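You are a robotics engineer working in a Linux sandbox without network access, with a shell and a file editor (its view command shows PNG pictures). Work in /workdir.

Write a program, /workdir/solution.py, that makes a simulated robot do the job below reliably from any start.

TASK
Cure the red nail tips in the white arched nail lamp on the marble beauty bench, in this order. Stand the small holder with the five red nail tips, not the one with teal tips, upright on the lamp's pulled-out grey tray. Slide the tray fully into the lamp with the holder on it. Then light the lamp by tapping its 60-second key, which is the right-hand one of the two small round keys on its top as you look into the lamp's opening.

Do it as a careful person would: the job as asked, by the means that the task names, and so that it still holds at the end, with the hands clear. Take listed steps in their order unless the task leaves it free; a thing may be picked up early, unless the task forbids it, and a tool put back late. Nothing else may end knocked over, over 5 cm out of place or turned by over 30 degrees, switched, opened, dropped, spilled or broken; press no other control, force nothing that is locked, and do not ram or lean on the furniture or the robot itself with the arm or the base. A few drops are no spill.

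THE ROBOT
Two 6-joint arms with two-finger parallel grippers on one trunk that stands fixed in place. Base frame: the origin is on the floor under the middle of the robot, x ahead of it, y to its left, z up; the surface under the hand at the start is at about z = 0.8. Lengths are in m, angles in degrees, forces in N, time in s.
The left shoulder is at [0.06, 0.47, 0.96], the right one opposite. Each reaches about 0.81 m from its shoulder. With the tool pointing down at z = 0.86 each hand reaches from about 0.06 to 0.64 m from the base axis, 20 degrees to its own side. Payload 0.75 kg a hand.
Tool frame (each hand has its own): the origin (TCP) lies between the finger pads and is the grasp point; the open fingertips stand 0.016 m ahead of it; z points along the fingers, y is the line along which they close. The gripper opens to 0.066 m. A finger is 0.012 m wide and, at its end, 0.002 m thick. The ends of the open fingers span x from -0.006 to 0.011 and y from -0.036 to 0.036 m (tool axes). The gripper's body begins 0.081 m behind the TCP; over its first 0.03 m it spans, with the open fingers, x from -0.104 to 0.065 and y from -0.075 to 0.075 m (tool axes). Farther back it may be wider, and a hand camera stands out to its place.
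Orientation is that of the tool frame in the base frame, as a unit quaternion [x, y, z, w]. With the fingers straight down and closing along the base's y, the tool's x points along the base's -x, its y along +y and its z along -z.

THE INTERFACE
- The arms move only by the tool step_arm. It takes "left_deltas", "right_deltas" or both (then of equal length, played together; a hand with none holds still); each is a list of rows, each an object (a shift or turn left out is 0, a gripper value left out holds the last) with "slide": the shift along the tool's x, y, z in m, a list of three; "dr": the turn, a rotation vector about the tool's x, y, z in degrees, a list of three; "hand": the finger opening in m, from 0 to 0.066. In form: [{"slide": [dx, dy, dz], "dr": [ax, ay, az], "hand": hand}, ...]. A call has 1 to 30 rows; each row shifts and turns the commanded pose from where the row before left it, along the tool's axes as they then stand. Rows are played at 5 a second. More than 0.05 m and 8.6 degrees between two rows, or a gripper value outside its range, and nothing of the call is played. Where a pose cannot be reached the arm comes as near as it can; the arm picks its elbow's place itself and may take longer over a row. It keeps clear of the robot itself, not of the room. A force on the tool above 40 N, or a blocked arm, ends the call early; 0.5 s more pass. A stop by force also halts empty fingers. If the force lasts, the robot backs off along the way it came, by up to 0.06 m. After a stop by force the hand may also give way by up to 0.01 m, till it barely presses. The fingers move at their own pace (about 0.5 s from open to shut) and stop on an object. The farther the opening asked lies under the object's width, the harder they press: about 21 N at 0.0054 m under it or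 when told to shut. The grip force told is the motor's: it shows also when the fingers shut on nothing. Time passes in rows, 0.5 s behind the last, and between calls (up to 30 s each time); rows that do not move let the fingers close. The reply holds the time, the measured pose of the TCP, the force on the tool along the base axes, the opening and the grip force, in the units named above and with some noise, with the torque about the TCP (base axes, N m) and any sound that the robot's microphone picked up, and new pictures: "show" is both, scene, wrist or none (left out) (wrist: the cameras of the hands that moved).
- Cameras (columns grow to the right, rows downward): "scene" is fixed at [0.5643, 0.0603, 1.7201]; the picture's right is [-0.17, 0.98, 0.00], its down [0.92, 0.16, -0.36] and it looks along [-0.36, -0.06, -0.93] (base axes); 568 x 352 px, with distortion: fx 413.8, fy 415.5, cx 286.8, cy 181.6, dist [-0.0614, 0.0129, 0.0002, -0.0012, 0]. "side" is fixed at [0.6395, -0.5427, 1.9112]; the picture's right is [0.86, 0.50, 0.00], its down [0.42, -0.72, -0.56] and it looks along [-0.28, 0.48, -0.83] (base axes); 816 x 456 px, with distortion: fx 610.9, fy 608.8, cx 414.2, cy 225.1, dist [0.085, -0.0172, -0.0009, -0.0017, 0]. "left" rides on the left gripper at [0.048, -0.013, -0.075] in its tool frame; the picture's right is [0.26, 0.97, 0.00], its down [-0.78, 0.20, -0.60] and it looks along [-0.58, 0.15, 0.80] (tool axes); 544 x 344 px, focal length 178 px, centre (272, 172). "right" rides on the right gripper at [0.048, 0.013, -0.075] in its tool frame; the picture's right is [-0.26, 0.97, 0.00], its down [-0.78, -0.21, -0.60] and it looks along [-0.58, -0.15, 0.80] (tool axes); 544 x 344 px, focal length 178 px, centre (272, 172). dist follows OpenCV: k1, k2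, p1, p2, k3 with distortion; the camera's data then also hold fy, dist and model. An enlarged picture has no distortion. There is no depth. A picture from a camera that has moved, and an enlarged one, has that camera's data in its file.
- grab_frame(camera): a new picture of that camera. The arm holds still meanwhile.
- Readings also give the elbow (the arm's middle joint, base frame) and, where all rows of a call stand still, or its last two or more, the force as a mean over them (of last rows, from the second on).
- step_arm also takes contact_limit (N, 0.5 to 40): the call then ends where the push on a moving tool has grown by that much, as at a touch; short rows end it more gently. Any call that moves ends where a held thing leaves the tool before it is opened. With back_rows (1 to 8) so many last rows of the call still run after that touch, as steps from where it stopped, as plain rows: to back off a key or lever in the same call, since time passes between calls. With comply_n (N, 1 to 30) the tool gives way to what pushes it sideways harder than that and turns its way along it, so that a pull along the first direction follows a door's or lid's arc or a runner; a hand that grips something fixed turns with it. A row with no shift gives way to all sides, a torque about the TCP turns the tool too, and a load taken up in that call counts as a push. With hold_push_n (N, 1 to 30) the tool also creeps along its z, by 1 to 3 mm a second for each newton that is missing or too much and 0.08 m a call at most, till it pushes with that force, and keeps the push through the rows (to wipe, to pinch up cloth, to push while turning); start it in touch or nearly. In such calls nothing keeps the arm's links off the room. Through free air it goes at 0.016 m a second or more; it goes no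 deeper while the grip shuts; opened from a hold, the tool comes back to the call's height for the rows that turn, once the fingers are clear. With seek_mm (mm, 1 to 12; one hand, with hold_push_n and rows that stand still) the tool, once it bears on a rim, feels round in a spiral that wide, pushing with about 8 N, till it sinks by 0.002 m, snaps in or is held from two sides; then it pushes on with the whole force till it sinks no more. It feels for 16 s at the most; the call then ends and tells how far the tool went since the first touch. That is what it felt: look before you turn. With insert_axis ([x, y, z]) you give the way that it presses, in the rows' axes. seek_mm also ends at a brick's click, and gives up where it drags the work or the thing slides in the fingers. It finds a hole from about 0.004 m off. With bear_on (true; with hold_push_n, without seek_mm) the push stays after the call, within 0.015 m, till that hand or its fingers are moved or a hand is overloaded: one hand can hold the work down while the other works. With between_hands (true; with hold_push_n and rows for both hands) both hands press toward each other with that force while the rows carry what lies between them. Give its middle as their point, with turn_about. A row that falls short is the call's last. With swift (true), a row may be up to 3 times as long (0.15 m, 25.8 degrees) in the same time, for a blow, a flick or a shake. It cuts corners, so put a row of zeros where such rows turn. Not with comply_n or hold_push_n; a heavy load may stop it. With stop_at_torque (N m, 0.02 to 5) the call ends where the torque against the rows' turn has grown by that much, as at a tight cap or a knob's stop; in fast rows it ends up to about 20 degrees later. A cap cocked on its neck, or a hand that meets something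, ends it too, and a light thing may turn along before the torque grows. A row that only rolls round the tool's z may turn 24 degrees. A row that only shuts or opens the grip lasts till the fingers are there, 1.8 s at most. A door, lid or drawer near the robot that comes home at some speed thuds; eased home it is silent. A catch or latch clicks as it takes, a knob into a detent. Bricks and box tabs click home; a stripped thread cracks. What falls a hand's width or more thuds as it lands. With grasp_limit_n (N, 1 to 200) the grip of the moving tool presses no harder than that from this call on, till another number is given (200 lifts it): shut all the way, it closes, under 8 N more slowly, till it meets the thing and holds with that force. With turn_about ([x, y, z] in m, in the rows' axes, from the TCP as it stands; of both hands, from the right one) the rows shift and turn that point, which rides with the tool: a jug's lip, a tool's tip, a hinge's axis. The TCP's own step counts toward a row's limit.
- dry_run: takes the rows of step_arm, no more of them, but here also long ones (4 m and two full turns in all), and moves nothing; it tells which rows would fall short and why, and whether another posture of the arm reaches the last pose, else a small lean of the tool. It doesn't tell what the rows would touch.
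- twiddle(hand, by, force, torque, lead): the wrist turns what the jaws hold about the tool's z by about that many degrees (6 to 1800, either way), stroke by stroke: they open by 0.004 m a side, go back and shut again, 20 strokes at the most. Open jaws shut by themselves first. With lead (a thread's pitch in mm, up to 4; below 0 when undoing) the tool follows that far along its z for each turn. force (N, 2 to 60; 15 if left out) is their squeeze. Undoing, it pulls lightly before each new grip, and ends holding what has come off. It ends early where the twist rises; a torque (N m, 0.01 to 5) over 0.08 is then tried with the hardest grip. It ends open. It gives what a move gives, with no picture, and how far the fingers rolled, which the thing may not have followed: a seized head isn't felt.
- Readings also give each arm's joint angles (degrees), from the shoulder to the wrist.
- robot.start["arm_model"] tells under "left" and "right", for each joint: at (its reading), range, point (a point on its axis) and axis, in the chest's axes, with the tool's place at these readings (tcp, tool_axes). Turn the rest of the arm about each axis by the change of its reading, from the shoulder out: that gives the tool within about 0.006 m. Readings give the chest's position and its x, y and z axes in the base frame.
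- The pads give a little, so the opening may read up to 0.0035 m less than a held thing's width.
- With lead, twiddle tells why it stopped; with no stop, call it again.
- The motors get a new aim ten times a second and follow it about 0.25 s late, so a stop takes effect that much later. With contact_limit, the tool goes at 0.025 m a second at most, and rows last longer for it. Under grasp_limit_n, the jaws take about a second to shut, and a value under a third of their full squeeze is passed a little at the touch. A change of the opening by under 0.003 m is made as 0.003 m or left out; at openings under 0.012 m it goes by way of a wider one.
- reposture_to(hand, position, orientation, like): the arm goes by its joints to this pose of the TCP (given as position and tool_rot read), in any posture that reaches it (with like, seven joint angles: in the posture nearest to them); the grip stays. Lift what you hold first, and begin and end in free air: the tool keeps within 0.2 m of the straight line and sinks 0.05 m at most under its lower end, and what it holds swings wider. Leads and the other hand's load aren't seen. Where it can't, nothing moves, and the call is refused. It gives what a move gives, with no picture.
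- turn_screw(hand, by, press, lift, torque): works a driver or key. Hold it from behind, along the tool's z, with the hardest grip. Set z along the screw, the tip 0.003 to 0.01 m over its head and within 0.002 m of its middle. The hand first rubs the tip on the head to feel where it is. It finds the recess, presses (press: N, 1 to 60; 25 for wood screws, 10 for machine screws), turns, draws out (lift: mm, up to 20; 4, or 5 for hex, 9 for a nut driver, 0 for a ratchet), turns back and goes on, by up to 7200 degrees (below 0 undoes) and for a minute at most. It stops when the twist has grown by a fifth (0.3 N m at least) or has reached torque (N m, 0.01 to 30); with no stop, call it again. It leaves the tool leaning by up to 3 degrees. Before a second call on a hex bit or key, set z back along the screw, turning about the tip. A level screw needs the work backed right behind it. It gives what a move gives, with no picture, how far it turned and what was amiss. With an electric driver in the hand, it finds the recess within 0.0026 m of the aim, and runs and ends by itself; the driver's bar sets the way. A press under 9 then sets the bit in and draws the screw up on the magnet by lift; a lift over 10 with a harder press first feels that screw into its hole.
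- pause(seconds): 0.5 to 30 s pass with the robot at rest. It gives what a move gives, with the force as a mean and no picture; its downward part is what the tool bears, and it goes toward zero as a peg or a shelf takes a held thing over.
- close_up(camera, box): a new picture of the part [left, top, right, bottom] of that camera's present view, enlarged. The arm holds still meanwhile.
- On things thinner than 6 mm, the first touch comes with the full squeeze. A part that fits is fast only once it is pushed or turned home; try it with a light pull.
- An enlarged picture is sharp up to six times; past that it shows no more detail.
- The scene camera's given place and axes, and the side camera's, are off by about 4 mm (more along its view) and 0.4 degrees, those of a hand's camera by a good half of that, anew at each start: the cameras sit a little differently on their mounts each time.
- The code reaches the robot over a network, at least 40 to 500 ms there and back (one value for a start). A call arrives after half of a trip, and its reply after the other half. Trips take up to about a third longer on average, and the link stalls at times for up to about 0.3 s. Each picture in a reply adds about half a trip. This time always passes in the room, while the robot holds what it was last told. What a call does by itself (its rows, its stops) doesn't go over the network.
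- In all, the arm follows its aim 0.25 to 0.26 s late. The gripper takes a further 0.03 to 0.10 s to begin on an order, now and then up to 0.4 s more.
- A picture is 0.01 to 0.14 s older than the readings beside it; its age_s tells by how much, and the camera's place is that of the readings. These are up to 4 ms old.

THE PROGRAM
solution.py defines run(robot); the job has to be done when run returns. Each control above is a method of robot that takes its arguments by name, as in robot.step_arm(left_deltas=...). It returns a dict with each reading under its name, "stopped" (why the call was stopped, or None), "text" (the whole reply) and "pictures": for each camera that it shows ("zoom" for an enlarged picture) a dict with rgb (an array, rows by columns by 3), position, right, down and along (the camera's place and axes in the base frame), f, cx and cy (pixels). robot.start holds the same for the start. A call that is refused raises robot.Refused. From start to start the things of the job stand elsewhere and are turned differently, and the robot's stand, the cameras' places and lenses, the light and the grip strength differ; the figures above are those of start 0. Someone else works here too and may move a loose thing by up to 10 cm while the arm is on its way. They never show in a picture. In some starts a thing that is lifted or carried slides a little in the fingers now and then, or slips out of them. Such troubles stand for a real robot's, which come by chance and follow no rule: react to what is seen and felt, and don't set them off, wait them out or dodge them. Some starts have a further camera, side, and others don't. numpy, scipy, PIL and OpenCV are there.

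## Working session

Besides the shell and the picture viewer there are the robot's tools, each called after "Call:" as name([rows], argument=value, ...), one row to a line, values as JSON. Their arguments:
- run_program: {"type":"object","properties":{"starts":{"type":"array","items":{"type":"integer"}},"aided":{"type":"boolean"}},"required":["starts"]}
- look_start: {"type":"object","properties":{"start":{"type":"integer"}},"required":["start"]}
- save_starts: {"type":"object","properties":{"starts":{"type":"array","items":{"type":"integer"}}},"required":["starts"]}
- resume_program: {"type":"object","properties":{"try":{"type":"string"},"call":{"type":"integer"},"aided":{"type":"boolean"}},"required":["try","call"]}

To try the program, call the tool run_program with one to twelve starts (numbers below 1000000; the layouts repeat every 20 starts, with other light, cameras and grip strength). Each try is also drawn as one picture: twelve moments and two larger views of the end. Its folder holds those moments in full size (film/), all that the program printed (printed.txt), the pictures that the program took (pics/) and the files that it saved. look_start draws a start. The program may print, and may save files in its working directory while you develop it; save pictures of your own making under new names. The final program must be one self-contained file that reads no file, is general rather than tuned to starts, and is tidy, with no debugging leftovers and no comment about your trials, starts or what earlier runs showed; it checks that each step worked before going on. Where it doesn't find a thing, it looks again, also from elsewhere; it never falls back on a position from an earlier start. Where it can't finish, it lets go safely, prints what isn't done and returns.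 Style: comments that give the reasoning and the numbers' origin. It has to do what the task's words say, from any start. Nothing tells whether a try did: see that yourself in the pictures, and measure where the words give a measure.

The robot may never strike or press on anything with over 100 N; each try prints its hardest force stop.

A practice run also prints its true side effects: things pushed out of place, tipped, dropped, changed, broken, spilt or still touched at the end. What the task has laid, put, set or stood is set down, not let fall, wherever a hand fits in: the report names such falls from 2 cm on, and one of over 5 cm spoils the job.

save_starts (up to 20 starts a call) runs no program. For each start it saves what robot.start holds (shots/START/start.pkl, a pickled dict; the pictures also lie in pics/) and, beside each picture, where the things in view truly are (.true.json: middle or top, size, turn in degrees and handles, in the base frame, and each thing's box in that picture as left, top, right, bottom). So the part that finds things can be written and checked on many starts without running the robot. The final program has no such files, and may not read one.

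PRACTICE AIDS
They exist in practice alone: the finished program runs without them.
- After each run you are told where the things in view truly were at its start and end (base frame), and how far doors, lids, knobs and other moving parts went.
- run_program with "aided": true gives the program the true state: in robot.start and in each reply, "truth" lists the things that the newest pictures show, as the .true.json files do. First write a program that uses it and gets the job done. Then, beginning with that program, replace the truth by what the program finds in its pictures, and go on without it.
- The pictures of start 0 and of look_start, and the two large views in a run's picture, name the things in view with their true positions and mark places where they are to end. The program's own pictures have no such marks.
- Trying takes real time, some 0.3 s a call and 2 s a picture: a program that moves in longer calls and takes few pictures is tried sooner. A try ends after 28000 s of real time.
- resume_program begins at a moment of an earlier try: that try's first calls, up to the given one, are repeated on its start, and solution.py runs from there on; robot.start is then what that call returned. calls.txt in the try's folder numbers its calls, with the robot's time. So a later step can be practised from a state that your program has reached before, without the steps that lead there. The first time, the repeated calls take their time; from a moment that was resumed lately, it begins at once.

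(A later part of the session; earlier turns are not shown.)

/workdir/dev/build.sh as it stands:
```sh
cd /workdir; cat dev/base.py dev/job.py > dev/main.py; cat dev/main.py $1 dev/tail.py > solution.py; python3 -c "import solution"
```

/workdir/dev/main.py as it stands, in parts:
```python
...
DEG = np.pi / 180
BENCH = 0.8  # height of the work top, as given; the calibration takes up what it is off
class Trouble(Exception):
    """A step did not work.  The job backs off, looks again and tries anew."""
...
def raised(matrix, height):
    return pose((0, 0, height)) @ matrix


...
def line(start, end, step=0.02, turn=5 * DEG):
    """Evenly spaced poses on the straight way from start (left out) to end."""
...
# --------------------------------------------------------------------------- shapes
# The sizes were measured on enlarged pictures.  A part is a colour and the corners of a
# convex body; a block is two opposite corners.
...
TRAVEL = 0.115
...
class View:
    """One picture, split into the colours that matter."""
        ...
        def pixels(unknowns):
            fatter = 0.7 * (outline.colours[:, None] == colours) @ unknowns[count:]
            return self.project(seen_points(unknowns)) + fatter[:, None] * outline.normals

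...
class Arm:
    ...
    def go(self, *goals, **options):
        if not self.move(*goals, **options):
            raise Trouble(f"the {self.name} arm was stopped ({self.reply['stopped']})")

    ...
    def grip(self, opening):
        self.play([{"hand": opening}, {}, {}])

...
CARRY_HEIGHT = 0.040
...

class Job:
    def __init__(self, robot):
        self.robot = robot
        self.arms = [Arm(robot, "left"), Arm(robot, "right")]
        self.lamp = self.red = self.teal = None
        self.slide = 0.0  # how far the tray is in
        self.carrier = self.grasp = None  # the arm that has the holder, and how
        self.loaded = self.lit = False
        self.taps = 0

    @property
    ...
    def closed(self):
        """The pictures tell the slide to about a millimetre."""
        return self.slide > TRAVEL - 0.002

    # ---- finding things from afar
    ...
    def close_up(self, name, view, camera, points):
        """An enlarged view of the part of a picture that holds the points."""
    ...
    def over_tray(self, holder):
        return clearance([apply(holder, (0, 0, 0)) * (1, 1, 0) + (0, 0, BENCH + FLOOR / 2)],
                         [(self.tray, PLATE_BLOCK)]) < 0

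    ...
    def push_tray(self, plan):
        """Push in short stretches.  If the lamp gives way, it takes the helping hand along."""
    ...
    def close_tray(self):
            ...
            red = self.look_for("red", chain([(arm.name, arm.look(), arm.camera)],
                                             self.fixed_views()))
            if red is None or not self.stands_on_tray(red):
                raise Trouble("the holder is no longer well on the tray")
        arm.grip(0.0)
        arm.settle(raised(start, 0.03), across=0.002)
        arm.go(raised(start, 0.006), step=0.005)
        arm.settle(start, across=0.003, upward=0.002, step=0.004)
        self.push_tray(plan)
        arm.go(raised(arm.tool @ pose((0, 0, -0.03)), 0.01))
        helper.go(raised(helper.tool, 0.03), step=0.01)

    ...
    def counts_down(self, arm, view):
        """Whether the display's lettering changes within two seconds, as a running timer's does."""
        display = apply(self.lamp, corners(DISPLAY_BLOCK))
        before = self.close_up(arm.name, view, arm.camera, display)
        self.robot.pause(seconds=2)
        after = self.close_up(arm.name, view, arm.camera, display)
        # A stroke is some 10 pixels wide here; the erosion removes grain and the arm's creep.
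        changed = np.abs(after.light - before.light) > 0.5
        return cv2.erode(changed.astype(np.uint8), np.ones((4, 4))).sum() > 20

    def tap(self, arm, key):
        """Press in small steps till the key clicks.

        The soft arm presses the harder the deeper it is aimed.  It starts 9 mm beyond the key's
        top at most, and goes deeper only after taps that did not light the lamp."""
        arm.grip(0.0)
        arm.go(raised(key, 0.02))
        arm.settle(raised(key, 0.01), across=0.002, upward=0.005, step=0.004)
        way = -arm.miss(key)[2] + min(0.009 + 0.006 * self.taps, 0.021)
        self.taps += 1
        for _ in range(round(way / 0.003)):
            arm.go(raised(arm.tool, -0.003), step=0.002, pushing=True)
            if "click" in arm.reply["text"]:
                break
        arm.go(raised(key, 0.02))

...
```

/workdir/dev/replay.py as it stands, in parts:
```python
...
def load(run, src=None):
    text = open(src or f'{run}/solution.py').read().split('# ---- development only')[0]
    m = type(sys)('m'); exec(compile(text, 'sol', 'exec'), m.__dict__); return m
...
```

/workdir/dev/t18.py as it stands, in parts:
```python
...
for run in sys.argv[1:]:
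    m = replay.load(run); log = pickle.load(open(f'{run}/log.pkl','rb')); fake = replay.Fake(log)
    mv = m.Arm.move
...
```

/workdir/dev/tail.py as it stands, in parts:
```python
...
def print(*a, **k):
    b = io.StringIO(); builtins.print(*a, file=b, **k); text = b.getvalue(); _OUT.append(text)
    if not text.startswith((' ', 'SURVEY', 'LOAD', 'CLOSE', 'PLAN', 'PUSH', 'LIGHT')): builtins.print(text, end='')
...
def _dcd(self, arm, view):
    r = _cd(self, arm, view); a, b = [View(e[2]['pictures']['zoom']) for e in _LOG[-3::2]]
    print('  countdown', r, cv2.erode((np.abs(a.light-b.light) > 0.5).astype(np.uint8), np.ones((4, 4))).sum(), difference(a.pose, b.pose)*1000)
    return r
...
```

Call:
run_program(starts=[12,13,14,15,16,17,18,19])

```text
start 12: the program ran to its end; ended at 188 s after 129 calls; force stops 0; side effects: none; picture: runs/014_start12/film.png
truly, at the start (base frame, m): nail tip stand middle [0.301, 0.089, 0.812], turned -10.0 degrees; nail lamp tray inside top [0.475, -0.06, 0.809], turned -90.0 degrees; nail lamp tray middle [0.474, -0.06, 0.808], slid to 0.115 (shut 0.0, open 0.115); nail lamp sixty second button middle [0.58, -0.078, 0.901], slid to -0.0 (shut 0.0, open 0.003); nail tip stand middle [0.34, -0.046, 0.812], turned -90.0 degrees; wax pot middle [0.39, -0.34, 0.851], turned -90.0 degrees; hair slide middle [0.34, 0.24, 0.806], turned -90.0 degrees; wax warmer power switch middle [0.505, -0.3, 0.855], turned to -7.0 degrees (shut -7.0, open 7.0); ultraviolet steriliser start button middle [0.508, 0.16, 0.846], slid to -0.0 (shut 0.0, open 0.003); face brush middle [0.41, 0.24, 0.807], turned -90.0 degrees; nail lamp thirty second button middle [0.58, -0.042, 0.901], slid to -0.0 (shut 0.0, open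 0.003); wax warmer heat dial middle [0.48, -0.37, 0.824], turned to 0.0 degrees (shut 0.0, open 90.0); nail lamp middle [0.617, -0.06, 0.851], turned -90.0 degrees; ultraviolet steriliser middle [0.571, 0.24, 0.829], turned -90.0 degrees; ultraviolet steriliser lid middle [0.589, 0.24, 0.866], turned to -0.0 degrees (shut 0.0, open 100.0); wax warmer middle [0.585, -0.34, 0.842], turned -90.0 degrees
truly, at the end (base frame, m): nail tip stand middle [0.582, -0.06, 0.821], turned -76.0 degrees; nail lamp tray inside top [0.592, -0.061, 0.809], turned -91.0 degrees; nail lamp tray middle [0.592, -0.061, 0.808], slid to 0.0 (shut 0.0, open 0.115); nail lamp sixty second button middle [0.582, -0.079, 0.901], slid to -0.0 (shut 0.0, open 0.003); cosmetics fridge power switch middle [0.465, 0.49, 1.097], turned to 7.0 degrees (shut -7.0, open 7.0); wax pot middle [0.39, -0.34, 0.851], turned -90.0 degrees; hair slide middle [0.34, 0.24, 0.806], turned -90.0 degrees; cosmetics fridge door middle [0.455, 0.559, 0.94], turned to 0.0 degrees (shut 0.0, open 110.0); face brush middle [0.41, 0.24, 0.807], turned -90.0 degrees; gel eye mask middle [0.35, 0.54, 0.806], turned -90.0 degrees; wax warmer heat dial middle [0.48, -0.37, 0.824], turned to 0.0 degrees (shut 0.0, open 90.0); wax warmer power switch middle [0.505, -0.3, 0.855], turned to -7.0 degrees (shut -7.0, open 7.0); heated roller middle [0.38, -0.61, 0.833], turned -90.0 degrees; nail tip stand middle [0.34, -0.046, 0.812], turned -90.0 degrees; ultraviolet steriliser start button middle [0.508, 0.16, 0.846], slid to -0.0 (shut 0.0, open 0.003)
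truly, parts that move: nail lamp tray slides from 0 (shut) to 115 (open) mm: 115 at the start, -0 to 115 on the way, 0 at the end; nail lamp sixty second button slides from 0 (shut) to 3 (open) mm: -0 at the start, -0 to 2.8 on the way, -0 at the end; wax warmer power switch turns from -7 (shut) to 7 (open) degrees: -7 at the start, -7 to -7 on the way, -7 at the end; ultraviolet steriliser start button slides from 0 (shut) to 3 (open) mm: -0 at the start, -0 to -0 on the way, -0 at the end; nail lamp thirty second button slides from 0 (shut) to 3 (open) mm: -0 at the start, -0 to -0 on the way, -0 at the end; wax warmer heat dial turns from 0 (shut) to 90 (open) degrees: 0 at the start, 0 to 0 on the way, 0 at the end; ultraviolet steriliser lid turns from 0 (shut) to 100 (open) degrees: -0 at the start, -0 to -0 on the way, -0 at the end; cosmetics fridge power switch turns from -7 (shut) to 7 (open) degrees: 7 at the start, 7 to 7 on the way, 7 at the end
SOUND 121 heard: click

start 13: the program ran to its end; ended at 172 s after 128 calls; force stops 0; side effects: none; picture: runs/014_start13/film.png
truly, at the start (base frame, m): nail tip stand middle [0.266, -0.044, 0.812], turned -31.0 degrees; nail lamp tray inside top [0.425, -0.01, 0.809], turned -90.0 degrees; nail lamp tray middle [0.424, -0.01, 0.808], slid to 0.115 (shut 0.0, open 0.115); nail lamp sixty second button middle [0.53, -0.028, 0.901], slid to -0.0 (shut 0.0, open 0.003); nail tip stand middle [0.29, -0.155, 0.812], turned -90.0 degrees; ultraviolet steriliser start button middle [0.458, 0.21, 0.846], slid to -0.0 (shut 0.0, open 0.003); wax pot middle [0.34, -0.29, 0.851], turned -90.0 degrees; nail lamp thirty second button middle [0.53, 0.008, 0.901], slid to -0.0 (shut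 0.0, open 0.003); wax warmer power switch middle [0.455, -0.25, 0.855], turned to -7.0 degrees (shut -7.0, open 7.0); hair slide middle [0.29, 0.29, 0.806], turned -90.0 degrees; face brush middle [0.36, 0.29, 0.807], turned -90.0 degrees; wax warmer heat dial middle [0.43, -0.32, 0.824], turned to 0.0 degrees (shut 0.0, open 90.0); nail lamp middle [0.567, -0.01, 0.851], turned -90.0 degrees; ultraviolet steriliser lid middle [0.539, 0.29, 0.866], turned to -0.0 degrees (shut 0.0, open 100.0); ultraviolet steriliser middle [0.521, 0.29, 0.829], turned -90.0 degrees; wax warmer middle [0.535, -0.29, 0.842], turned -90.0 degrees
truly, at the end (base frame, m): nail tip stand middle [0.529, -0.006, 0.821], turned -75.0 degrees; nail lamp tray inside top [0.54, -0.008, 0.809], turned -90.0 degrees; nail lamp tray middle [0.539, -0.008, 0.808], slid to 0.0 (shut 0.0, open 0.115); nail lamp sixty second button middle [0.53, -0.026, 0.901], slid to -0.0 (shut 0.0, open 0.003); cosmetics fridge power switch middle [0.415, 0.54, 1.097], turned to 7.0 degrees (shut -7.0, open 7.0); wax pot middle [0.34, -0.29, 0.851], turned -90.0 degrees; hair slide middle [0.29, 0.29, 0.806], turned -90.0 degrees; face brush middle [0.36, 0.29, 0.807], turned -90.0 degrees; nail tip stand middle [0.29, -0.155, 0.812], turned -90.0 degrees; wax warmer heat dial middle [0.43, -0.32, 0.824], turned to 0.0 degrees (shut 0.0, open 90.0); wax warmer power switch middle [0.455, -0.25, 0.855], turned to -7.0 degrees (shut -7.0, open 7.0); heated roller middle [0.33, -0.56, 0.833], turned -90.0 degrees; cosmetics fridge door middle [0.405, 0.609, 0.94], turned to 0.0 degrees (shut 0.0, open 110.0); ultraviolet steriliser start button middle [0.458, 0.21, 0.846], slid to -0.0 (shut 0.0, open 0.003);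 gel eye mask middle [0.3, 0.59, 0.806], turned -90.0 degrees; ultraviolet steriliser middle [0.521, 0.29, 0.829], turned -90.0 degrees
truly, parts that move: nail lamp tray slides from 0 (shut) to 115 (open) mm: 115 at the start, -0 to 115 on the way, 0 at the end; nail lamp sixty second button slides from 0 (shut) to 3 (open) mm: -0 at the start, -0 to 2.3 on the way, -0 at the end; ultraviolet steriliser start button slides from 0 (shut) to 3 (open) mm: -0 at the start, -0 to -0 on the way, -0 at the end; nail lamp thirty second button slides from 0 (shut) to 3 (open) mm: -0 at the start, -0 to -0 on the way, -0 at the end; wax warmer power switch turns from -7 (shut) to 7 (open) degrees: -7 at the start, -7 to -7 on the way, -7 at the end; wax warmer heat dial turns from 0 (shut) to 90 (open) degrees: 0 at the start, 0 to 0 on the way, 0 at the end; ultraviolet steriliser lid turns from 0 (shut) to 100 (open) degrees: -0 at the start, -0 to -0 on the way, -0 at the end; cosmetics fridge power switch turns from -7 (shut) to 7 (open) degrees: 7 at the start, 7 to 7 on the way, 7 at the end
SOUND 120 heard: click

start 14: the program ran to its end; ended at 195 s after 159 calls; force stops 0; side effects: none; picture: runs/014_start14/film.png
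truly, at the start (base frame, m): nail tip stand middle [0.265, -0.067, 0.812], turned 114.0 degrees; nail lamp tray inside top [0.425, -0.06, 0.809], turned -90.0 degrees; nail lamp tray middle [0.424, -0.06, 0.808], slid to 0.115 (shut 0.0, open 0.115); nail lamp sixty second button middle [0.53, -0.078, 0.901], slid to -0.0 (shut 0.0, open 0.003); wax warmer power switch middle [0.455, -0.3, 0.855], turned to -7.0 degrees (shut -7.0, open 7.0); wax pot middle [0.34, -0.34, 0.851], turned -90.0 degrees; ultraviolet steriliser start button middle [0.458, 0.16, 0.846], slid to -0.0 (shut 0.0, open 0.003); nail tip stand middle [0.29, -0.207, 0.812], turned -90.0 degrees; hair slide middle [0.29, 0.24, 0.806], turned -90.0 degrees; wax warmer heat dial middle [0.43, -0.37, 0.824], turned to 0.0 degrees (shut 0.0, open 90.0); face brush middle [0.36, 0.24, 0.807], turned -90.0 degrees; nail lamp thirty second button middle [0.53, -0.042, 0.901], slid to -0.0 (shut 0.0, open 0.003); wax warmer middle [0.535, -0.34, 0.842], turned -90.0 degrees; ultraviolet steriliser lid middle [0.539, 0.24, 0.866], turned to -0.0 degrees (shut 0.0, open 100.0); ultraviolet steriliser middle [0.521, 0.24, 0.829], turned -90.0 degrees; nail lamp middle [0.567, -0.06, 0.851], turned -90.0 degrees
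truly, at the end (base frame, m): nail tip stand middle [0.53, -0.064, 0.821], turned 75.0 degrees; nail lamp tray inside top [0.541, -0.059, 0.809], turned -90.0 degrees; nail lamp tray middle [0.54, -0.059, 0.808], slid to 0.0 (shut 0.0, open 0.115); nail lamp sixty second button middle [0.531, -0.077, 0.901], slid to -0.0 (shut 0.0, open 0.003); cosmetics fridge power switch middle [0.415, 0.49, 1.097], turned to 7.0 degrees (shut -7.0, open 7.0); wax pot middle [0.34, -0.34, 0.851], turned -90.0 degrees; hair slide middle [0.29, 0.24, 0.806], turned -90.0 degrees; nail tip stand middle [0.29, -0.207, 0.812], turned -90.0 degrees; cosmetics fridge door middle [0.405, 0.559, 0.94], turned to 0.0 degrees (shut 0.0, open 110.0); face brush middle [0.36, 0.24, 0.807], turned -90.0 degrees; wax warmer heat dial middle [0.43, -0.37, 0.824], turned to 0.0 degrees (shut 0.0, open 90.0); wax warmer power switch middle [0.455, -0.3, 0.855], turned to -7.0 degrees (shut -7.0, open 7.0); gel eye mask middle [0.3, 0.54, 0.806], turned -90.0 degrees; heated roller middle [0.33, -0.61, 0.833], turned -90.0 degrees; ultraviolet steriliser start button middle [0.458, 0.16, 0.846], slid to -0.0 (shut 0.0, open 0.003); ultraviolet steriliser middle [0.521, 0.24, 0.829], turned -90.0 degrees
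truly, parts that move: nail lamp tray slides from 0 (shut) to 115 (open) mm: 115 at the start, -0 to 115 on the way, 0 at the end; nail lamp sixty second button slides from 0 (shut) to 3 (open) mm: -0 at the start, -0 to 2.8 on the way, -0 at the end; wax warmer power switch turns from -7 (shut) to 7 (open) degrees: -7 at the start, -7 to -7 on the way, -7 at the end; ultraviolet steriliser start button slides from 0 (shut) to 3 (open) mm: -0 at the start, -0 to -0 on the way, -0 at the end; wax warmer heat dial turns from 0 (shut) to 90 (open) degrees: 0 at the start, 0 to 0 on the way, 0 at the end; nail lamp thirty second button slides from 0 (shut) to 3 (open) mm: -0 at the start, -0 to -0 on the way, -0 at the end; ultraviolet steriliser lid turns from 0 (shut) to 100 (open) degrees: -0 at the start, -0 to -0 on the way, -0 at the end; cosmetics fridge power switch turns from -7 (shut) to 7 (open) degrees: 7 at the start, 7 to 7 on the way, 7 at the end
Looking again: the right arm was stopped (stopped in row 5 (right hand): the held thing left the tool; the commanded pose is now the measured one).
SOUND 151 heard: click

start 15: the program ran to its end; ended at 153 s after 124 calls; force stops 0; side effects: none; picture: runs/014_start15/film.png
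truly, at the start (base frame, m): nail tip stand middle [0.285, 0.03, 0.812], turned -54.0 degrees; nail lamp tray inside top [0.425, -0.06, 0.809], turned -90.0 degrees; nail lamp tray middle [0.424, -0.06, 0.808], slid to 0.115 (shut 0.0, open 0.115); nail lamp sixty second button middle [0.53, -0.078, 0.901], slid to -0.0 (shut 0.0, open 0.003); nail tip stand middle [0.252, -0.12, 0.812], turned -90.0 degrees; ultraviolet steriliser start button middle [0.458, 0.16, 0.846], slid to -0.0 (shut 0.0, open 0.003); wax warmer power switch middle [0.455, -0.3, 0.855], turned to -7.0 degrees (shut -7.0, open 7.0); hair slide middle [0.29, 0.24, 0.806], turned -90.0 degrees; wax pot middle [0.34, -0.34, 0.851], turned -90.0 degrees; nail lamp thirty second button middle [0.53, -0.042, 0.901], slid to -0.0 (shut 0.0, open 0.003); face brush middle [0.36, 0.24, 0.807], turned -90.0 degrees; wax warmer heat dial middle [0.429, -0.37, 0.824], turned to 0.0 degrees (shut 0.0, open 90.0); nail lamp middle [0.567, -0.06, 0.851], turned -90.0 degrees; ultraviolet steriliser lid middle [0.539, 0.24, 0.866], turned to -0.0 degrees (shut 0.0, open 100.0); ultraviolet steriliser middle [0.521, 0.24, 0.829], turned -90.0 degrees; wax warmer middle [0.535, -0.34, 0.842], turned -90.0 degrees
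truly, at the end (base frame, m): nail tip stand middle [0.528, -0.063, 0.821], turned -106.0 degrees; nail lamp tray inside top [0.54, -0.06, 0.809], turned -90.0 degrees; nail lamp tray middle [0.54, -0.06, 0.808], slid to 0.0 (shut 0.0, open 0.115); nail lamp sixty second button middle [0.53, -0.078, 0.901], slid to -0.0 (shut 0.0, open 0.003); wax pot middle [0.34, -0.34, 0.851], turned -90.0 degrees; hair slide middle [0.29, 0.24, 0.806], turned -90.0 degrees; cosmetics fridge door middle [0.405, 0.559, 0.94], turned to 0.0 degrees (shut 0.0, open 110.0); face brush middle [0.36, 0.24, 0.807], turned -90.0 degrees; wax warmer power switch middle [0.455, -0.3, 0.855], turned to -7.0 degrees (shut -7.0, open 7.0); wax warmer heat dial middle [0.429, -0.37, 0.824], turned to 0.0 degrees (shut 0.0, open 90.0); gel eye mask middle [0.3, 0.54, 0.806], turned -90.0 degrees; nail tip stand middle [0.252, -0.12, 0.812], turned -90.0 degrees; heated roller middle [0.33, -0.61, 0.833], turned -90.0 degrees; ultraviolet steriliser start button middle [0.458, 0.16, 0.846], slid to -0.0 (shut 0.0, open 0.003); wax warmer middle [0.535, -0.34, 0.842], turned -90.0 degrees; ultraviolet steriliser middle [0.521, 0.24, 0.829], turned -90.0 degrees
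truly, parts that move: nail lamp tray slides from 0 (shut) to 115 (open) mm: 115 at the start, -0 to 115 on the way, 0 at the end; nail lamp sixty second button slides from 0 (shut) to 3 (open) mm: -0 at the start, -0 to 2.2 on the way, -0 at the end; ultraviolet steriliser start button slides from 0 (shut) to 3 (open) mm: -0 at the start, -0 to -0 on the way, -0 at the end; wax warmer power switch turns from -7 (shut) to 7 (open) degrees: -7 at the start, -7 to -7 on the way, -7 at the end; nail lamp thirty second button slides from 0 (shut) to 3 (open) mm: -0 at the start, -0 to -0 on the way, -0 at the end; wax warmer heat dial turns from 0 (shut) to 90 (open) degrees: 0 at the start, 0 to 0 on the way, 0 at the end; ultraviolet steriliser lid turns from 0 (shut) to 100 (open) degrees: -0 at the start, -0 to -0 on the way, -0 at the end; cosmetics fridge door turns from 0 (shut) to 110 (open) degrees: 0 at the start, 0 to 0 on the way, 0 at the end
SOUND 116 heard: click

start 16: the program ran to its end; ended at 174 s after 131 calls; force stops 0; side effects: none; picture: runs/014_start16/film.png
truly, at the start (base frame, m): nail tip stand middle [0.394, 0.19, 0.812], turned -157.0 degrees; nail lamp tray inside top [0.475, 0.04, 0.809], turned -90.0 degrees; nail lamp tray middle [0.474, 0.04, 0.808], slid to 0.115 (shut 0.0, open 0.115); nail lamp sixty second button middle [0.58, 0.022, 0.901], slid to -0.0 (shut 0.0, open 0.003); ultraviolet steriliser start button middle [0.508, 0.26, 0.846], slid to -0.0 (shut 0.0, open 0.003); face brush middle [0.41, 0.34, 0.807], turned -90.0 degrees; hair slide middle [0.34, 0.34, 0.806], turned -90.0 degrees; wax pot middle [0.39, -0.24, 0.851], turned -90.0 degrees; ultraviolet steriliser lid middle [0.589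, 0.34, 0.866], turned to -0.0 degrees (shut 0.0, open 100.0); nail tip stand middle [0.34, 0.078, 0.812], turned -90.0 degrees; ultraviolet steriliser middle [0.571, 0.34, 0.829], turned -90.0 degrees; nail lamp thirty second button middle [0.58, 0.058, 0.901], slid to -0.0 (shut 0.0, open 0.003); wax warmer power switch middle [0.505, -0.2, 0.855], turned to -7.0 degrees (shut -7.0, open 7.0); wax warmer heat dial middle [0.479, -0.27, 0.824], turned to 0.0 degrees (shut 0.0, open 90.0); nail lamp middle [0.617, 0.04, 0.851], turned -90.0 degrees; wax warmer middle [0.585, -0.24, 0.842], turned -90.0 degrees
truly, at the end (base frame, m): nail tip stand middle [0.582, 0.042, 0.821], turned 105.0 degrees; nail lamp tray inside top [0.59, 0.039, 0.809], turned -90.0 degrees; nail lamp tray middle [0.589, 0.039, 0.808], slid to 0.0 (shut 0.0, open 0.115); nail lamp sixty second button middle [0.58, 0.021, 0.901], slid to -0.0 (shut 0.0, open 0.003); hair slide middle [0.34, 0.34, 0.806], turned -90.0 degrees; wax pot middle [0.39, -0.24, 0.851], turned -90.0 degrees; face brush middle [0.41, 0.34, 0.807], turned -90.0 degrees; heated roller middle [0.38, -0.51, 0.833], turned -90.0 degrees; wax warmer heat dial middle [0.479, -0.27, 0.824], turned to 0.0 degrees (shut 0.0, open 90.0); ultraviolet steriliser start button middle [0.508, 0.26, 0.846], slid to -0.0 (shut 0.0, open 0.003); nail tip stand middle [0.34, 0.078, 0.812], turned -90.0 degrees; wax warmer power switch middle [0.505, -0.2, 0.855], turned to -7.0 degrees (shut -7.0, open 7.0); cosmetics fridge door middle [0.455, 0.659, 0.94], turned to 0.0 degrees (shut 0.0, open 110.0); gel eye mask middle [0.35, 0.64, 0.806], turned -90.0 degrees; ultraviolet steriliser middle [0.571, 0.34, 0.829], turned -90.0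 degrees; ultraviolet steriliser lid middle [0.589, 0.34, 0.866], turned to -0.0 degrees (shut 0.0, open 100.0)
truly, parts that move: nail lamp tray slides from 0 (shut) to 115 (open) mm: 115 at the start, -0 to 115 on the way, 0 at the end; nail lamp sixty second button slides from 0 (shut) to 3 (open) mm: -0 at the start, -0 to 1.7 on the way, -0 at the end; ultraviolet steriliser start button slides from 0 (shut) to 3 (open) mm: -0 at the start, -0 to -0 on the way, -0 at the end; ultraviolet steriliser lid turns from 0 (shut) to 100 (open) degrees: -0 at the start, -0 to -0 on the way, -0 at the end; nail lamp thirty second button slides from 0 (shut) to 3 (open) mm: -0 at the start, -0 to -0 on the way, -0 at the end; wax warmer power switch turns from -7 (shut) to 7 (open) degrees: -7 at the start, -7 to -7 on the way, -7 at the end; wax warmer heat dial turns from 0 (shut) to 90 (open) degrees: 0 at the start, 0 to 0 on the way, 0 at the end; cosmetics fridge door turns from 0 (shut) to 110 (open) degrees: 0 at the start, 0 to 0 on the way, 0 at the end
SOUND 123 heard: click

start 17: the program ran to its end; ended at 172 s after 126 calls; force stops 0; side effects: none; picture: runs/014_start17/film.png
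truly, at the start (base frame, m): nail tip stand middle [0.37, 0.155, 0.812], turned -25.0 degrees; nail lamp tray inside top [0.425, 0.04, 0.809], turned -90.0 degrees; nail lamp tray middle [0.424, 0.04, 0.808], slid to 0.115 (shut 0.0, open 0.115); nail lamp sixty second button middle [0.53, 0.022, 0.901], slid to -0.0 (shut 0.0, open 0.003); wax pot middle [0.34, -0.24, 0.851], turned -90.0 degrees; wax warmer power switch middle [0.455, -0.2, 0.855], turned to -7.0 degrees (shut -7.0, open 7.0); nail tip stand middle [0.29, 0.087, 0.812], turned -90.0 degrees; nail lamp thirty second button middle [0.53, 0.058, 0.901], slid to -0.0 (shut 0.0, open 0.003); wax warmer heat dial middle [0.43, -0.27, 0.824], turned to 0.0 degrees (shut 0.0, open 90.0); ultraviolet steriliser start button middle [0.458, 0.26, 0.846], slid to -0.0 (shut 0.0, open 0.003); hair slide middle [0.29, 0.34, 0.806], turned -90.0 degrees; nail lamp middle [0.567, 0.04, 0.851], turned -90.0 degrees; wax warmer middle [0.535, -0.24, 0.842], turned -90.0 degrees; face brush middle [0.36, 0.34, 0.807], turned -90.0 degrees; ultraviolet steriliser lid middle [0.539, 0.34, 0.866], turned to -0.0 degrees (shut 0.0, open 100.0); ultraviolet steriliser middle [0.521, 0.34, 0.829], turned -90.0 degrees
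truly, at the end (base frame, m): nail tip stand middle [0.536, 0.041, 0.821], turned -74.0 degrees; nail lamp tray inside top [0.544, 0.039, 0.809], turned -89.0 degrees; nail lamp tray middle [0.543, 0.039, 0.808], slid to 0.0 (shut 0.0, open 0.115); nail lamp sixty second button middle [0.534, 0.021, 0.901], slid to -0.0 (shut 0.0, open 0.003); hair slide middle [0.29, 0.34, 0.806], turned -90.0 degrees; wax pot middle [0.34, -0.24, 0.851], turned -90.0 degrees; face brush middle [0.36, 0.34, 0.807], turned -90.0 degrees; heated roller middle [0.33, -0.51, 0.833], turned -90.0 degrees; wax warmer heat dial middle [0.43, -0.27, 0.824], turned to 0.0 degrees (shut 0.0, open 90.0); ultraviolet steriliser start button middle [0.458, 0.26, 0.846], slid to -0.0 (shut 0.0, open 0.003); wax warmer power switch middle [0.455, -0.2, 0.855], turned to -7.0 degrees (shut -7.0, open 7.0); nail tip stand middle [0.29, 0.087, 0.812], turned -90.0 degrees; cosmetics fridge door middle [0.405, 0.659, 0.94], turned to 0.0 degrees (shut 0.0, open 110.0); ultraviolet steriliser middle [0.521, 0.34, 0.829], turned -90.0 degrees; ultraviolet steriliser lid middle [0.539, 0.34, 0.866], turned to -0.0 degrees (shut 0.0, open 100.0); gel eye mask middle [0.3, 0.64, 0.806], turned -90.0 degrees
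truly, parts that move: nail lamp tray slides from 0 (shut) to 115 (open) mm: 115 at the start, -0 to 115 on the way, 0 at the end; nail lamp sixty second button slides from 0 (shut) to 3 (open) mm: -0 at the start, -0 to 2.2 on the way, -0 at the end; wax warmer power switch turns from -7 (shut) to 7 (open) degrees: -7 at the start, -7 to -7 on the way, -7 at the end; nail lamp thirty second button slides from 0 (shut) to 3 (open) mm: -0 at the start, -0 to -0 on the way, -0 at the end; wax warmer heat dial turns from 0 (shut) to 90 (open) degrees: 0 at the start, 0 to 0 on the way, 0 at the end; ultraviolet steriliser start button slides from 0 (shut) to 3 (open) mm: -0 at the start, -0 to -0 on the way, -0 at the end; ultraviolet steriliser lid turns from 0 (shut) to 100 (open) degrees: -0 at the start, -0 to -0 on the way, -0 at the end; cosmetics fridge door turns from 0 (shut) to 110 (open) degrees: 0 at the start, 0 to 0 on the way, 0 at the end
SOUND 118 heard: click

start 18: the program ran to its end; ended at 191 s after 130 calls; force stops 0; side effects: none; picture: runs/014_start18/film.png
truly, at the start (base frame, m): nail tip stand middle [0.256, 0.107, 0.812], turned 21.0 degrees; nail lamp tray inside top [0.425, -0.06, 0.809], turned -90.0 degrees; nail lamp tray middle [0.424, -0.06, 0.808], slid to 0.115 (shut 0.0, open 0.115); nail lamp sixty second button middle [0.53, -0.078, 0.901], slid to -0.0 (shut 0.0, open 0.003); wax pot middle [0.34, -0.34, 0.851], turned -90.0 degrees; wax warmer power switch middle [0.455, -0.3, 0.855], turned to -7.0 degrees (shut -7.0, open 7.0); nail tip stand middle [0.29, -0.038, 0.812], turned -90.0 degrees; ultraviolet steriliser start button middle [0.458, 0.16, 0.846], slid to -0.0 (shut 0.0, open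 0.003); hair slide middle [0.29, 0.24, 0.806], turned -90.0 degrees; face brush middle [0.36, 0.24, 0.807], turned -90.0 degrees; nail lamp thirty second button middle [0.53, -0.042, 0.901], slid to -0.0 (shut 0.0, open 0.003); wax warmer heat dial middle [0.43, -0.37, 0.824], turned to 0.0 degrees (shut 0.0, open 90.0); wax warmer middle [0.535, -0.34, 0.842], turned -90.0 degrees; ultraviolet steriliser lid middle [0.539, 0.24, 0.866], turned to -0.0 degrees (shut 0.0, open 100.0); nail lamp middle [0.567, -0.06, 0.851], turned -90.0 degrees; ultraviolet steriliser middle [0.521, 0.24, 0.829], turned -90.0 degrees
truly, at the end (base frame, m): nail tip stand middle [0.534, -0.058, 0.821], turned 104.0 degrees; nail lamp tray inside top [0.545, -0.061, 0.809], turned -91.0 degrees; nail lamp tray middle [0.544, -0.061, 0.808], slid to 0.0 (shut 0.0, open 0.115); nail lamp sixty second button middle [0.534, -0.078, 0.901], slid to -0.0 (shut 0.0, open 0.003); wax pot middle [0.34, -0.34, 0.851], turned -90.0 degrees; hair slide middle [0.29, 0.24, 0.806], turned -90.0 degrees; face brush middle [0.36, 0.24, 0.807], turned -90.0 degrees; wax warmer power switch middle [0.455, -0.3, 0.855], turned to -7.0 degrees (shut -7.0, open 7.0); wax warmer heat dial middle [0.43, -0.37, 0.824], turned to 0.0 degrees (shut 0.0, open 90.0); gel eye mask middle [0.3, 0.54, 0.806], turned -90.0 degrees; heated roller middle [0.33, -0.61, 0.833], turned -90.0 degrees; ultraviolet steriliser start button middle [0.458, 0.16, 0.846], slid to -0.0 (shut 0.0, open 0.003); wax warmer middle [0.535, -0.34, 0.842], turned -90.0 degrees; ultraviolet steriliser middle [0.521, 0.24, 0.829], turned -90.0 degrees; ultraviolet steriliser lid middle [0.539, 0.24, 0.866], turned to -0.0 degrees (shut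 0.0, open 100.0); nail tip stand middle [0.29, -0.038, 0.812], turned -90.0 degrees
truly, parts that move: nail lamp tray slides from 0 (shut) to 115 (open) mm: 115 at the start, -0 to 115 on the way, 0 at the end; nail lamp sixty second button slides from 0 (shut) to 3 (open) mm: -0 at the start, -0 to 2.9 on the way, -0 at the end; wax warmer power switch turns from -7 (shut) to 7 (open) degrees: -7 at the start, -7 to -7 on the way, -7 at the end; ultraviolet steriliser start button slides from 0 (shut) to 3 (open) mm: -0 at the start, -0 to -0 on the way, -0 at the end; nail lamp thirty second button slides from 0 (shut) to 3 (open) mm: -0 at the start, -0 to -0 on the way, -0 at the end; wax warmer heat dial turns from 0 (shut) to 90 (open) degrees: 0 at the start, 0 to 0 on the way, 0 at the end; ultraviolet steriliser lid turns from 0 (shut) to 100 (open) degrees: -0 at the start, -0 to -0 on the way, -0 at the end; cosmetics fridge door turns from 0 (shut) to 110 (open) degrees: 0 at the start, 0 to 0 on the way, 0 at the end
SOUND 122 heard: click

start 19: the program ran to its end; ended at 199 s after 133 calls; force stops 0; side effects: none; picture: runs/014_start19/film.png
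truly, at the start (base frame, m): nail tip stand middle [0.24, 0.007, 0.812], turned 115.0 degrees; nail lamp tray inside top [0.425, -0.01, 0.809], turned -90.0 degrees; nail lamp tray middle [0.424, -0.01, 0.808], slid to 0.115 (shut 0.0, open 0.115); nail lamp sixty second button middle [0.53, -0.028, 0.901], slid to -0.0 (shut 0.0, open 0.003); ultraviolet steriliser start button middle [0.458, 0.21, 0.846], slid to -0.0 (shut 0.0, open 0.003); nail lamp thirty second button middle [0.53, 0.008, 0.901], slid to -0.0 (shut 0.0, open 0.003); nail tip stand middle [0.29, -0.174, 0.812], turned -90.0 degrees; wax pot middle [0.34, -0.29, 0.851], turned -90.0 degrees; wax warmer power switch middle [0.455, -0.25, 0.855], turned to -7.0 degrees (shut -7.0, open 7.0); face brush middle [0.36, 0.29, 0.807], turned -90.0 degrees; hair slide middle [0.29, 0.29, 0.806], turned -90.0 degrees; ultraviolet steriliser lid middle [0.539, 0.29, 0.866], turned to -0.0 degrees (shut 0.0, open 100.0); ultraviolet steriliser middle [0.521, 0.29, 0.829], turned -90.0 degrees; wax warmer heat dial middle [0.43, -0.32, 0.824], turned to 0.0 degrees (shut 0.0, open 90.0); nail lamp middle [0.567, -0.01, 0.851], turned -90.0 degrees; wax warmer middle [0.535, -0.29, 0.842], turned -90.0 degrees
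truly, at the end (base frame, m): nail tip stand middle [0.53, -0.011, 0.821], turned 74.0 degrees; nail lamp tray inside top [0.54, -0.009, 0.809], turned -91.0 degrees; nail lamp tray middle [0.539, -0.009, 0.808], slid to 0.0 (shut 0.0, open 0.115); nail lamp sixty second button middle [0.53, -0.027, 0.901], slid to -0.0 (shut 0.0, open 0.003); cosmetics fridge power switch middle [0.415, 0.54, 1.097], turned to 7.0 degrees (shut -7.0, open 7.0); wax pot middle [0.34, -0.29, 0.851], turned -90.0 degrees; hair slide middle [0.29, 0.29, 0.806], turned -90.0 degrees; face brush middle [0.36, 0.29, 0.807], turned -90.0 degrees; nail tip stand middle [0.29, -0.174, 0.812], turned -90.0 degrees; wax warmer heat dial middle [0.43, -0.32, 0.824], turned to 0.0 degrees (shut 0.0, open 90.0); wax warmer power switch middle [0.455, -0.25, 0.855], turned to -7.0 degrees (shut -7.0, open 7.0); heated roller middle [0.33, -0.56, 0.833], turned -90.0 degrees; cosmetics fridge door middle [0.405, 0.609, 0.94], turned to 0.0 degrees (shut 0.0, open 110.0); ultraviolet steriliser start button middle [0.458, 0.21, 0.846], slid to -0.0 (shut 0.0, open 0.003); gel eye mask middle [0.3, 0.59, 0.806], turned -90.0 degrees; ultraviolet steriliser middle [0.521, 0.29, 0.829], turned -90.0 degrees
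truly, parts that move: nail lamp tray slides from 0 (shut) to 115 (open) mm: 115 at the start, -0 to 115 on the way, 0 at the end; nail lamp sixty second button slides from 0 (shut) to 3 (open) mm: -0 at the start, -0 to 2.9 on the way, -0 at the end; ultraviolet steriliser start button slides from 0 (shut) to 3 (open) mm: -0 at the start, -0 to -0 on the way, -0 at the end; nail lamp thirty second button slides from 0 (shut) to 3 (open) mm: -0 at the start, -0 to -0 on the way, -0 at the end; wax warmer power switch turns from -7 (shut) to 7 (open) degrees: -7 at the start, -7 to -7 on the way, -7 at the end; ultraviolet steriliser lid turns from 0 (shut) to 100 (open) degrees: -0 at the start, -0 to -0 on the way, -0 at the end; wax warmer heat dial turns from 0 (shut) to 90 (open) degrees: 0 at the start, 0 to 0 on the way, 0 at the end; cosmetics fridge power switch turns from -7 (shut) to 7 (open) degrees: 7 at the start, 7 to 7 on the way, 7 at the end
SOUND 124 heard: click
```

```bash
cd /workdir && grep -n -B14 -A10 'Looking again' runs/014_start14/debug.txt | cut -c1-170; grep -E '^(SURVEY|PLAN|LOAD)' runs/014_start14/debug.txt | cut -c1-150; for s in 12 13 14 15 16 17 18 19; do echo "s$s: $(grep -E '^    push' runs/014_start$s/debug.txt | tail -2 | cut -c5-48 | tr '\n' '|') $(grep -E '^SURVEY' runs/014_start$s/debug.txt | tail -1 | grep -oE 'slide [0-9.]+') $(grep countdown runs/014_start$s/debug.txt | cut -c3-22)"; done
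```

```text
19-  fit#10 c22 red seen 1.00 match 0.99 [-0.4 -0.1  0.2] [-0.3 -0.2  0.2]
20-    mv c23 r t25.4 to [281.9 -73.5 833.3] miss [1.6 1.2 1. ] F [1.6, -0.4, 5.5] el 111 wr 41 gap 0.05 
21-    mv c24 r t26.1 to [281.9 -73.5 833.3] miss [-1.1 -2.2 -1.2] F [-8.0, -11.6, 1.9] el 110 wr 41 gap 0.05 
22-    mv c25 r t26.9 to [281.9 -73.5 833.3] miss [-1.  -1.   0.2] F [3.2, 4.0, 3.3] el 111 wr 41 gap 0.05 
23-    mv c26 r t28.5 to [277.9 -64.  813.9] miss [-2.2 -1.7 -3.1] F [-8.3, -11.6, 4.8] el 110 wr 39 gap 0.05 
24-    mv c27 r t29.3 to [277.9 -64.  813.9] miss [-2.  -1.7 -0.5] F [3.5, 1.3, 5.5] el 110 wr 38 gap 0.05 
25-    mv c28 r t30.0 to [277.9 -64.  813.9] miss [0.9 0.2 1.6] F [2.5, 3.2, 3.9] el 110 wr 39 gap 0.05 
26-  fit#11 c29 red seen 1.00 match 0.93 [ 0.9 -0.  -0.3] [-0.2 -0.5 -0.1]
27-    mv c30 r t31.4 to [275.9 -59.4 805.7] miss [ 1.4  0.6 -0.7] F [2.0, -1.1, 5.4] el 110 wr 37 gap 0.05 
28-    mv c31 r t32.2 to [275.4 -58.1 803. ] miss [-1.7 -3.8 -2.5] F [-7.7, -10.7, 5.9] el 110 wr 36 gap 0.05 
29-    mv c32 r t33.2 to [275.4 -58.1 803. ] miss [-0.2  0.5  0.1] F [1.0, 3.3, 3.5] el 110 wr 37 gap 0.05 
30-  fit#12 c34 red seen 0.94 match 0.83 [0.7 0.4 0.3] [ 0.1 -0.6  0.3]
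31-  fit#13 c34 red seen 0.94 match 0.83 [0.7 0.4 0.3] [ 0.1 -0.6  0.3]
32-    mv c35 r t36.8 to [277.4 -59.9 843.7] miss [ 0.7 -2.3  2.1] F [1.7, 3.5, 0.3] el 108 wr 42 gap 0.0 stopped in row 5 (right hand): the held thing left the tool; the
33:Looking again: the right arm was stopped (stopped in row 5 (right hand): the held thing left the tool; the commanded pose is now the measured one).
34-    mv c38 r t40.7 to [276.7 -57.4 974.2] miss [-2.9 -0.1 -9.4] F [2.9, 5.5, -0.5] el 96 wr 62 gap 0.0 
35-  fit#14 c41 pink seen 1.00 match 1.00 [2.  0.3 3.5] [ 0.7 -1.4 -0. ]
36-  fit#15 c42 pink seen 1.00 match 0.99 [-0.3 -0.1  0. ] [0. 0. 0.]
37-  fit#16 c44 teal seen 1.00 match 0.65 [0.6 1.2 1.8] [ 0.  -0.7 -0. ]
38-  fit#17 c44 teal seen 1.00 match 1.00 [-0.6 -3.9  4.6] [ 0.4  1.  -0.1]
39-  fit#18 c46 red seen 1.00 match 1.00 [0.1 0.6 3.1] [-0.4 -1.3  2.2]
40-  fit#19 c46 red seen 1.00 match 0.66 [-0.5 -3.5  1.2] [0.7 1.4 2.2]
41-SURVEY t 1.9 42.9 slide -0.3 lamp [540.2 -52.1 800. ] -0.0 red [279.1 -58.1 800. ] 110.2 teal [ 299.6 -199.7  800. ] -90.0
42-PLAN 1.55 right tilt 28 [-4.2  0.  20.2] 0.05 goal 75
43-    mv c49 r t57.5 to [292.9 -95.6 879.4] miss [-2.2  0.6 -1.1] F [2.5, 2.0, 5.8] el 111 wr 47 gap 0.0492 
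SURVEY t 1.9 3.2 slide -0.3 lamp [540.2 -52.1 800. ] -0.1 red [274.5 -59.3 800. ] 113.7 teal [ 299.7 -199.7  800. ] -90.1
PLAN 1.49 right tilt 28 [-4.2  0.  20.2] 0.05 goal 75
SURVEY t 1.9 42.9 slide -0.3 lamp [540.2 -52.1 800. ] -0.0 red [279.1 -58.1 800. ] 110.2 teal [ 299.6 -199.7  800. ] -90.0
PLAN 1.55 right tilt 28 [-4.2  0.  20.2] 0.05 goal 75
LOAD_TRAY t 1.9 80.4 slide -0.3 lamp [540.2 -52.1 800. ] -0.0 red [280.1 -56.9 798.4] 110.3 teal [ 299.6 -199.7  800. ] -90.0
SURVEY t 1.9 84.0 slide -0.2 lamp [540.2 -52.1 800. ] -0.1 red [424.1 -57.4 809. ] 75.2 teal [ 299.6 -199.7  800. ] -90.1
SURVEY t 153.7 157.0 slide 115.4 lamp [541.2 -51.  800. ] -0.3 teal [ 299.7 -199.7  800. ] -90.1
s12: push 116.9 dragged [ 0.7 -1.5 -0.1] [0.6, 0.|push 117.6 dragged [ 1.  -2.1 -0.1] [0.0, 0.| slide 114.9 countdown True 975 [
s13: push 106.9 dragged [-0.1 -0.2 -0. ] [8.3, 0.|push 117.2 dragged [-0.1 -0.2 -0. ] [9.0, 0.| slide 115.5 countdown True 2279 
s14: push 115.7 dragged [-0.1 -0.2  0. ] [6.4, 0.|push 116.4 dragged [ 0.3 -0.4  0. ] [4.7, -0| slide 115.4 countdown True 660 [
s15: push 116.4 dragged [ 0.  -0.1  0.1] [-0.2, 1|push 116.4 dragged [ 0.  -0.1  0. ] [0.0, 1.| slide 115.5 countdown True 902 [
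s16: push 114.9 dragged [-0.   0.1 -0.1] [6.7, -1|push 115.0 dragged [-0.   0.1 -0.1] [5.9, -0| slide 114.1 countdown True 3199 
s17: push 112.9 dragged [ 0.9  0.3 -0.2] [-1.3, 1|push 114.3 dragged [ 1.4  0.6 -0.5] [-0.1, 1| slide 114.0 countdown True 1214 
s18: push 117.5 dragged [ 0.7 -1.4  0.4] [3.3, 2.|push 120.1 dragged [ 1.6 -2.6 -0. ] [3.8, 1.| slide 114.6 countdown True 623 [
s19: push 112.5 dragged [-0.2 -0.3 -0.1] [9.8, 4.|push 114.2 dragged [ 0.6 -1.3 -0.2] [5.9, 1.| slide 114.1 countdown True 1437 
```

View /workdir/runs/014_start14/film.png

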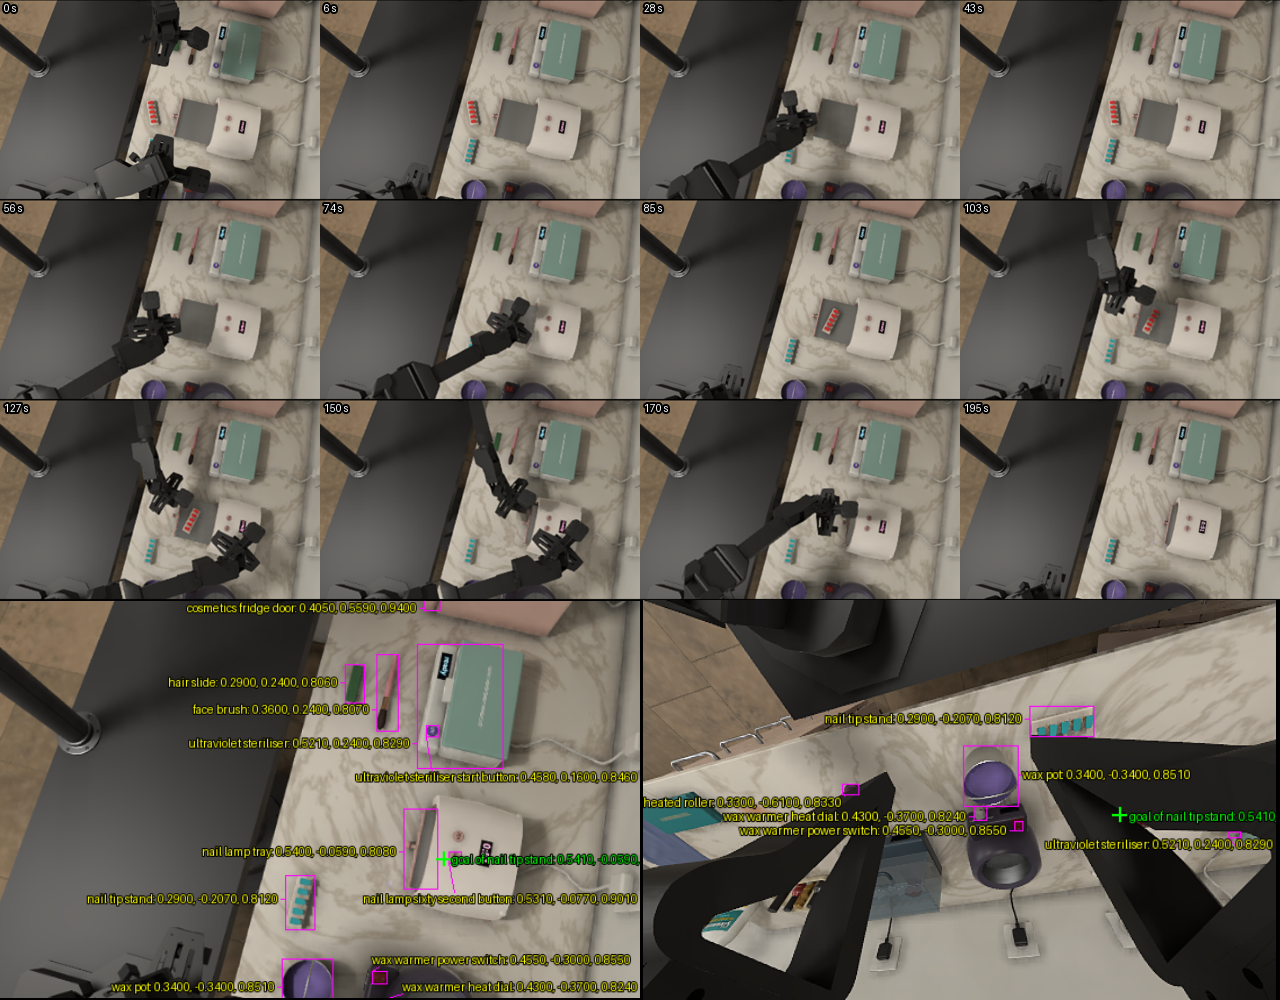

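```bash
cd /workdir && python3 - <<'EOF'
p='dev/job.py'; s=open(p).read()
def rep(a,b):
    global s
    assert s.count(a)==1,a
    s=s.replace(a,b)
rep('''        """The pictures tell the slide to about a millimetre."""
        return self.slide > TRAVEL - 0.002
''','''        """The pictures tell the slide to a millimetre or two.  What is still wanting after the
        tray has twice been pressed home is their error, up to 5 mm."""
        return self.slide > TRAVEL - (0.002 if self.pushes < 2 else 0.005)
''')
rep("        self.taps = 0\n","        self.pushes = self.taps = 0\n")
rep("        self.push_tray(plan)\n","        self.push_tray(plan)\n        self.pushes += 1\n")
old=s[s.index("        before = self.close_up(arm.name"):s.index("    def tap(self")]
rep(old,'''        before = self.close_up(arm.name, view, arm.camera, display).light
        self.robot.pause(seconds=2)
        after = self.close_up(arm.name, view, arm.camera, display).light
        return changed_area(before, after) > 20

''')
rep('''class Job:
''','''def changed_area(before, after):
    """How many pixels differ between two enlarged pictures of the display.

    They are first laid over each other, as the arm creeps by up to 30 of these pixels.  A
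    stroke is some 10 pixels wide; the erosion removes grain and what misfit is left."""
    before = before[30:-30, 30:-30]
    misfit = cv2.matchTemplate(after, before, cv2.TM_SQDIFF)
    top, left = np.unravel_index(misfit.argmin(), misfit.shape)
    after = after[top:top + before.shape[0], left:left + before.shape[1]]
    return cv2.erode((np.abs(after - before) > 0.5).astype(np.uint8), np.ones((4, 4))).sum()


class Job:
''')
open(p,'w').write(s)
p='dev/tail.py'; s=open(p).read()
rep("cv2.erode((np.abs(a.light-b.light) > 0.5).astype(np.uint8), np.ones((4, 4))).sum()","changed_area(a.light, b.light)")
open(p,'w').write(s)
EOF
cat > dev/drop.py <<'EOF'


# ---- development only: let go over the tray's edge once; look at the unlit display
_sd, _tap, _dropped = Job.set_down, Job.tap, []
def _drop(self, goal):
    if _dropped: return _sd(self, goal)
    _dropped.append(1); arm = self.carrier
    holder = arm.tool @ inv(self.grasp)
    arm.go(raised(arm.tool, BENCH + CARRY_HEIGHT - holder[2, 3]), step=0.01)
    way = line(arm.tool, raised(goal, BENCH + CARRY_HEIGHT - goal[2, 3]) @ self.grasp, 0.002, DEG)
    k = next(i for i, p in enumerate(way) if self.over_tray(p @ inv(self.grasp)))
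    k += int(self.red[0, 3] * 1e5) % 13 - 6
    arm.go(way[k], step=0.015); arm.grip(0.04)
    raise Trouble("DROPPED")
Job.set_down = _drop
_sl = Job.sight_lamp
def _sl2(self, arm):
    view = _sl(self, arm)
    if self.closed and not self.taps: self.counts_down(arm, view)
    return view
Job.sight_lamp = _sl2
EOF
sh dev/build.sh dev/drop.py; cat > /tmp/t.py <<'EOF'
import sys,pickle,glob; sys.path.insert(0,'dev')
from main import *
for r in sorted(glob.glob('runs/01[34]_*')):
    L=pickle.load(open(r+'/log.pkl','rb'))
    i=max(i for i,e in enumerate(L) if e[0]=='pause')
    a,b=[View(L[j][2]['pictures']['zoom']).light for j in (i-1,i+1)]
    print(r[5:],a.shape,a.dtype,changed_area(a,b),end=' | ')
EOF
python3 /tmp/t.py
```

```text
013_start10 (344, 544) float32 965 | 013_start11 (344, 544) float32 675 | 013_start12 (344, 544) float32 951 | 013_start4 (344, 544) float32 576 | 013_start5 (344, 544) float32 666 | 013_start7 (344, 544) float32 753 | 013_start8 (344, 544) float32 915 | 013_start9 (344, 544) float32 719 | 014_start12 (344, 544) float32 992 | 014_start13 (344, 544) float32 706 | 014_start14 (344, 544) float32 568 | 014_start15 (344, 544) float32 842 | 014_start16 (344, 544) float32 250 | 014_start17 (344, 544) float32 670 | 014_start18 (344, 544) float32 572 | 014_start19 (344, 544) float32 1020 | 
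```

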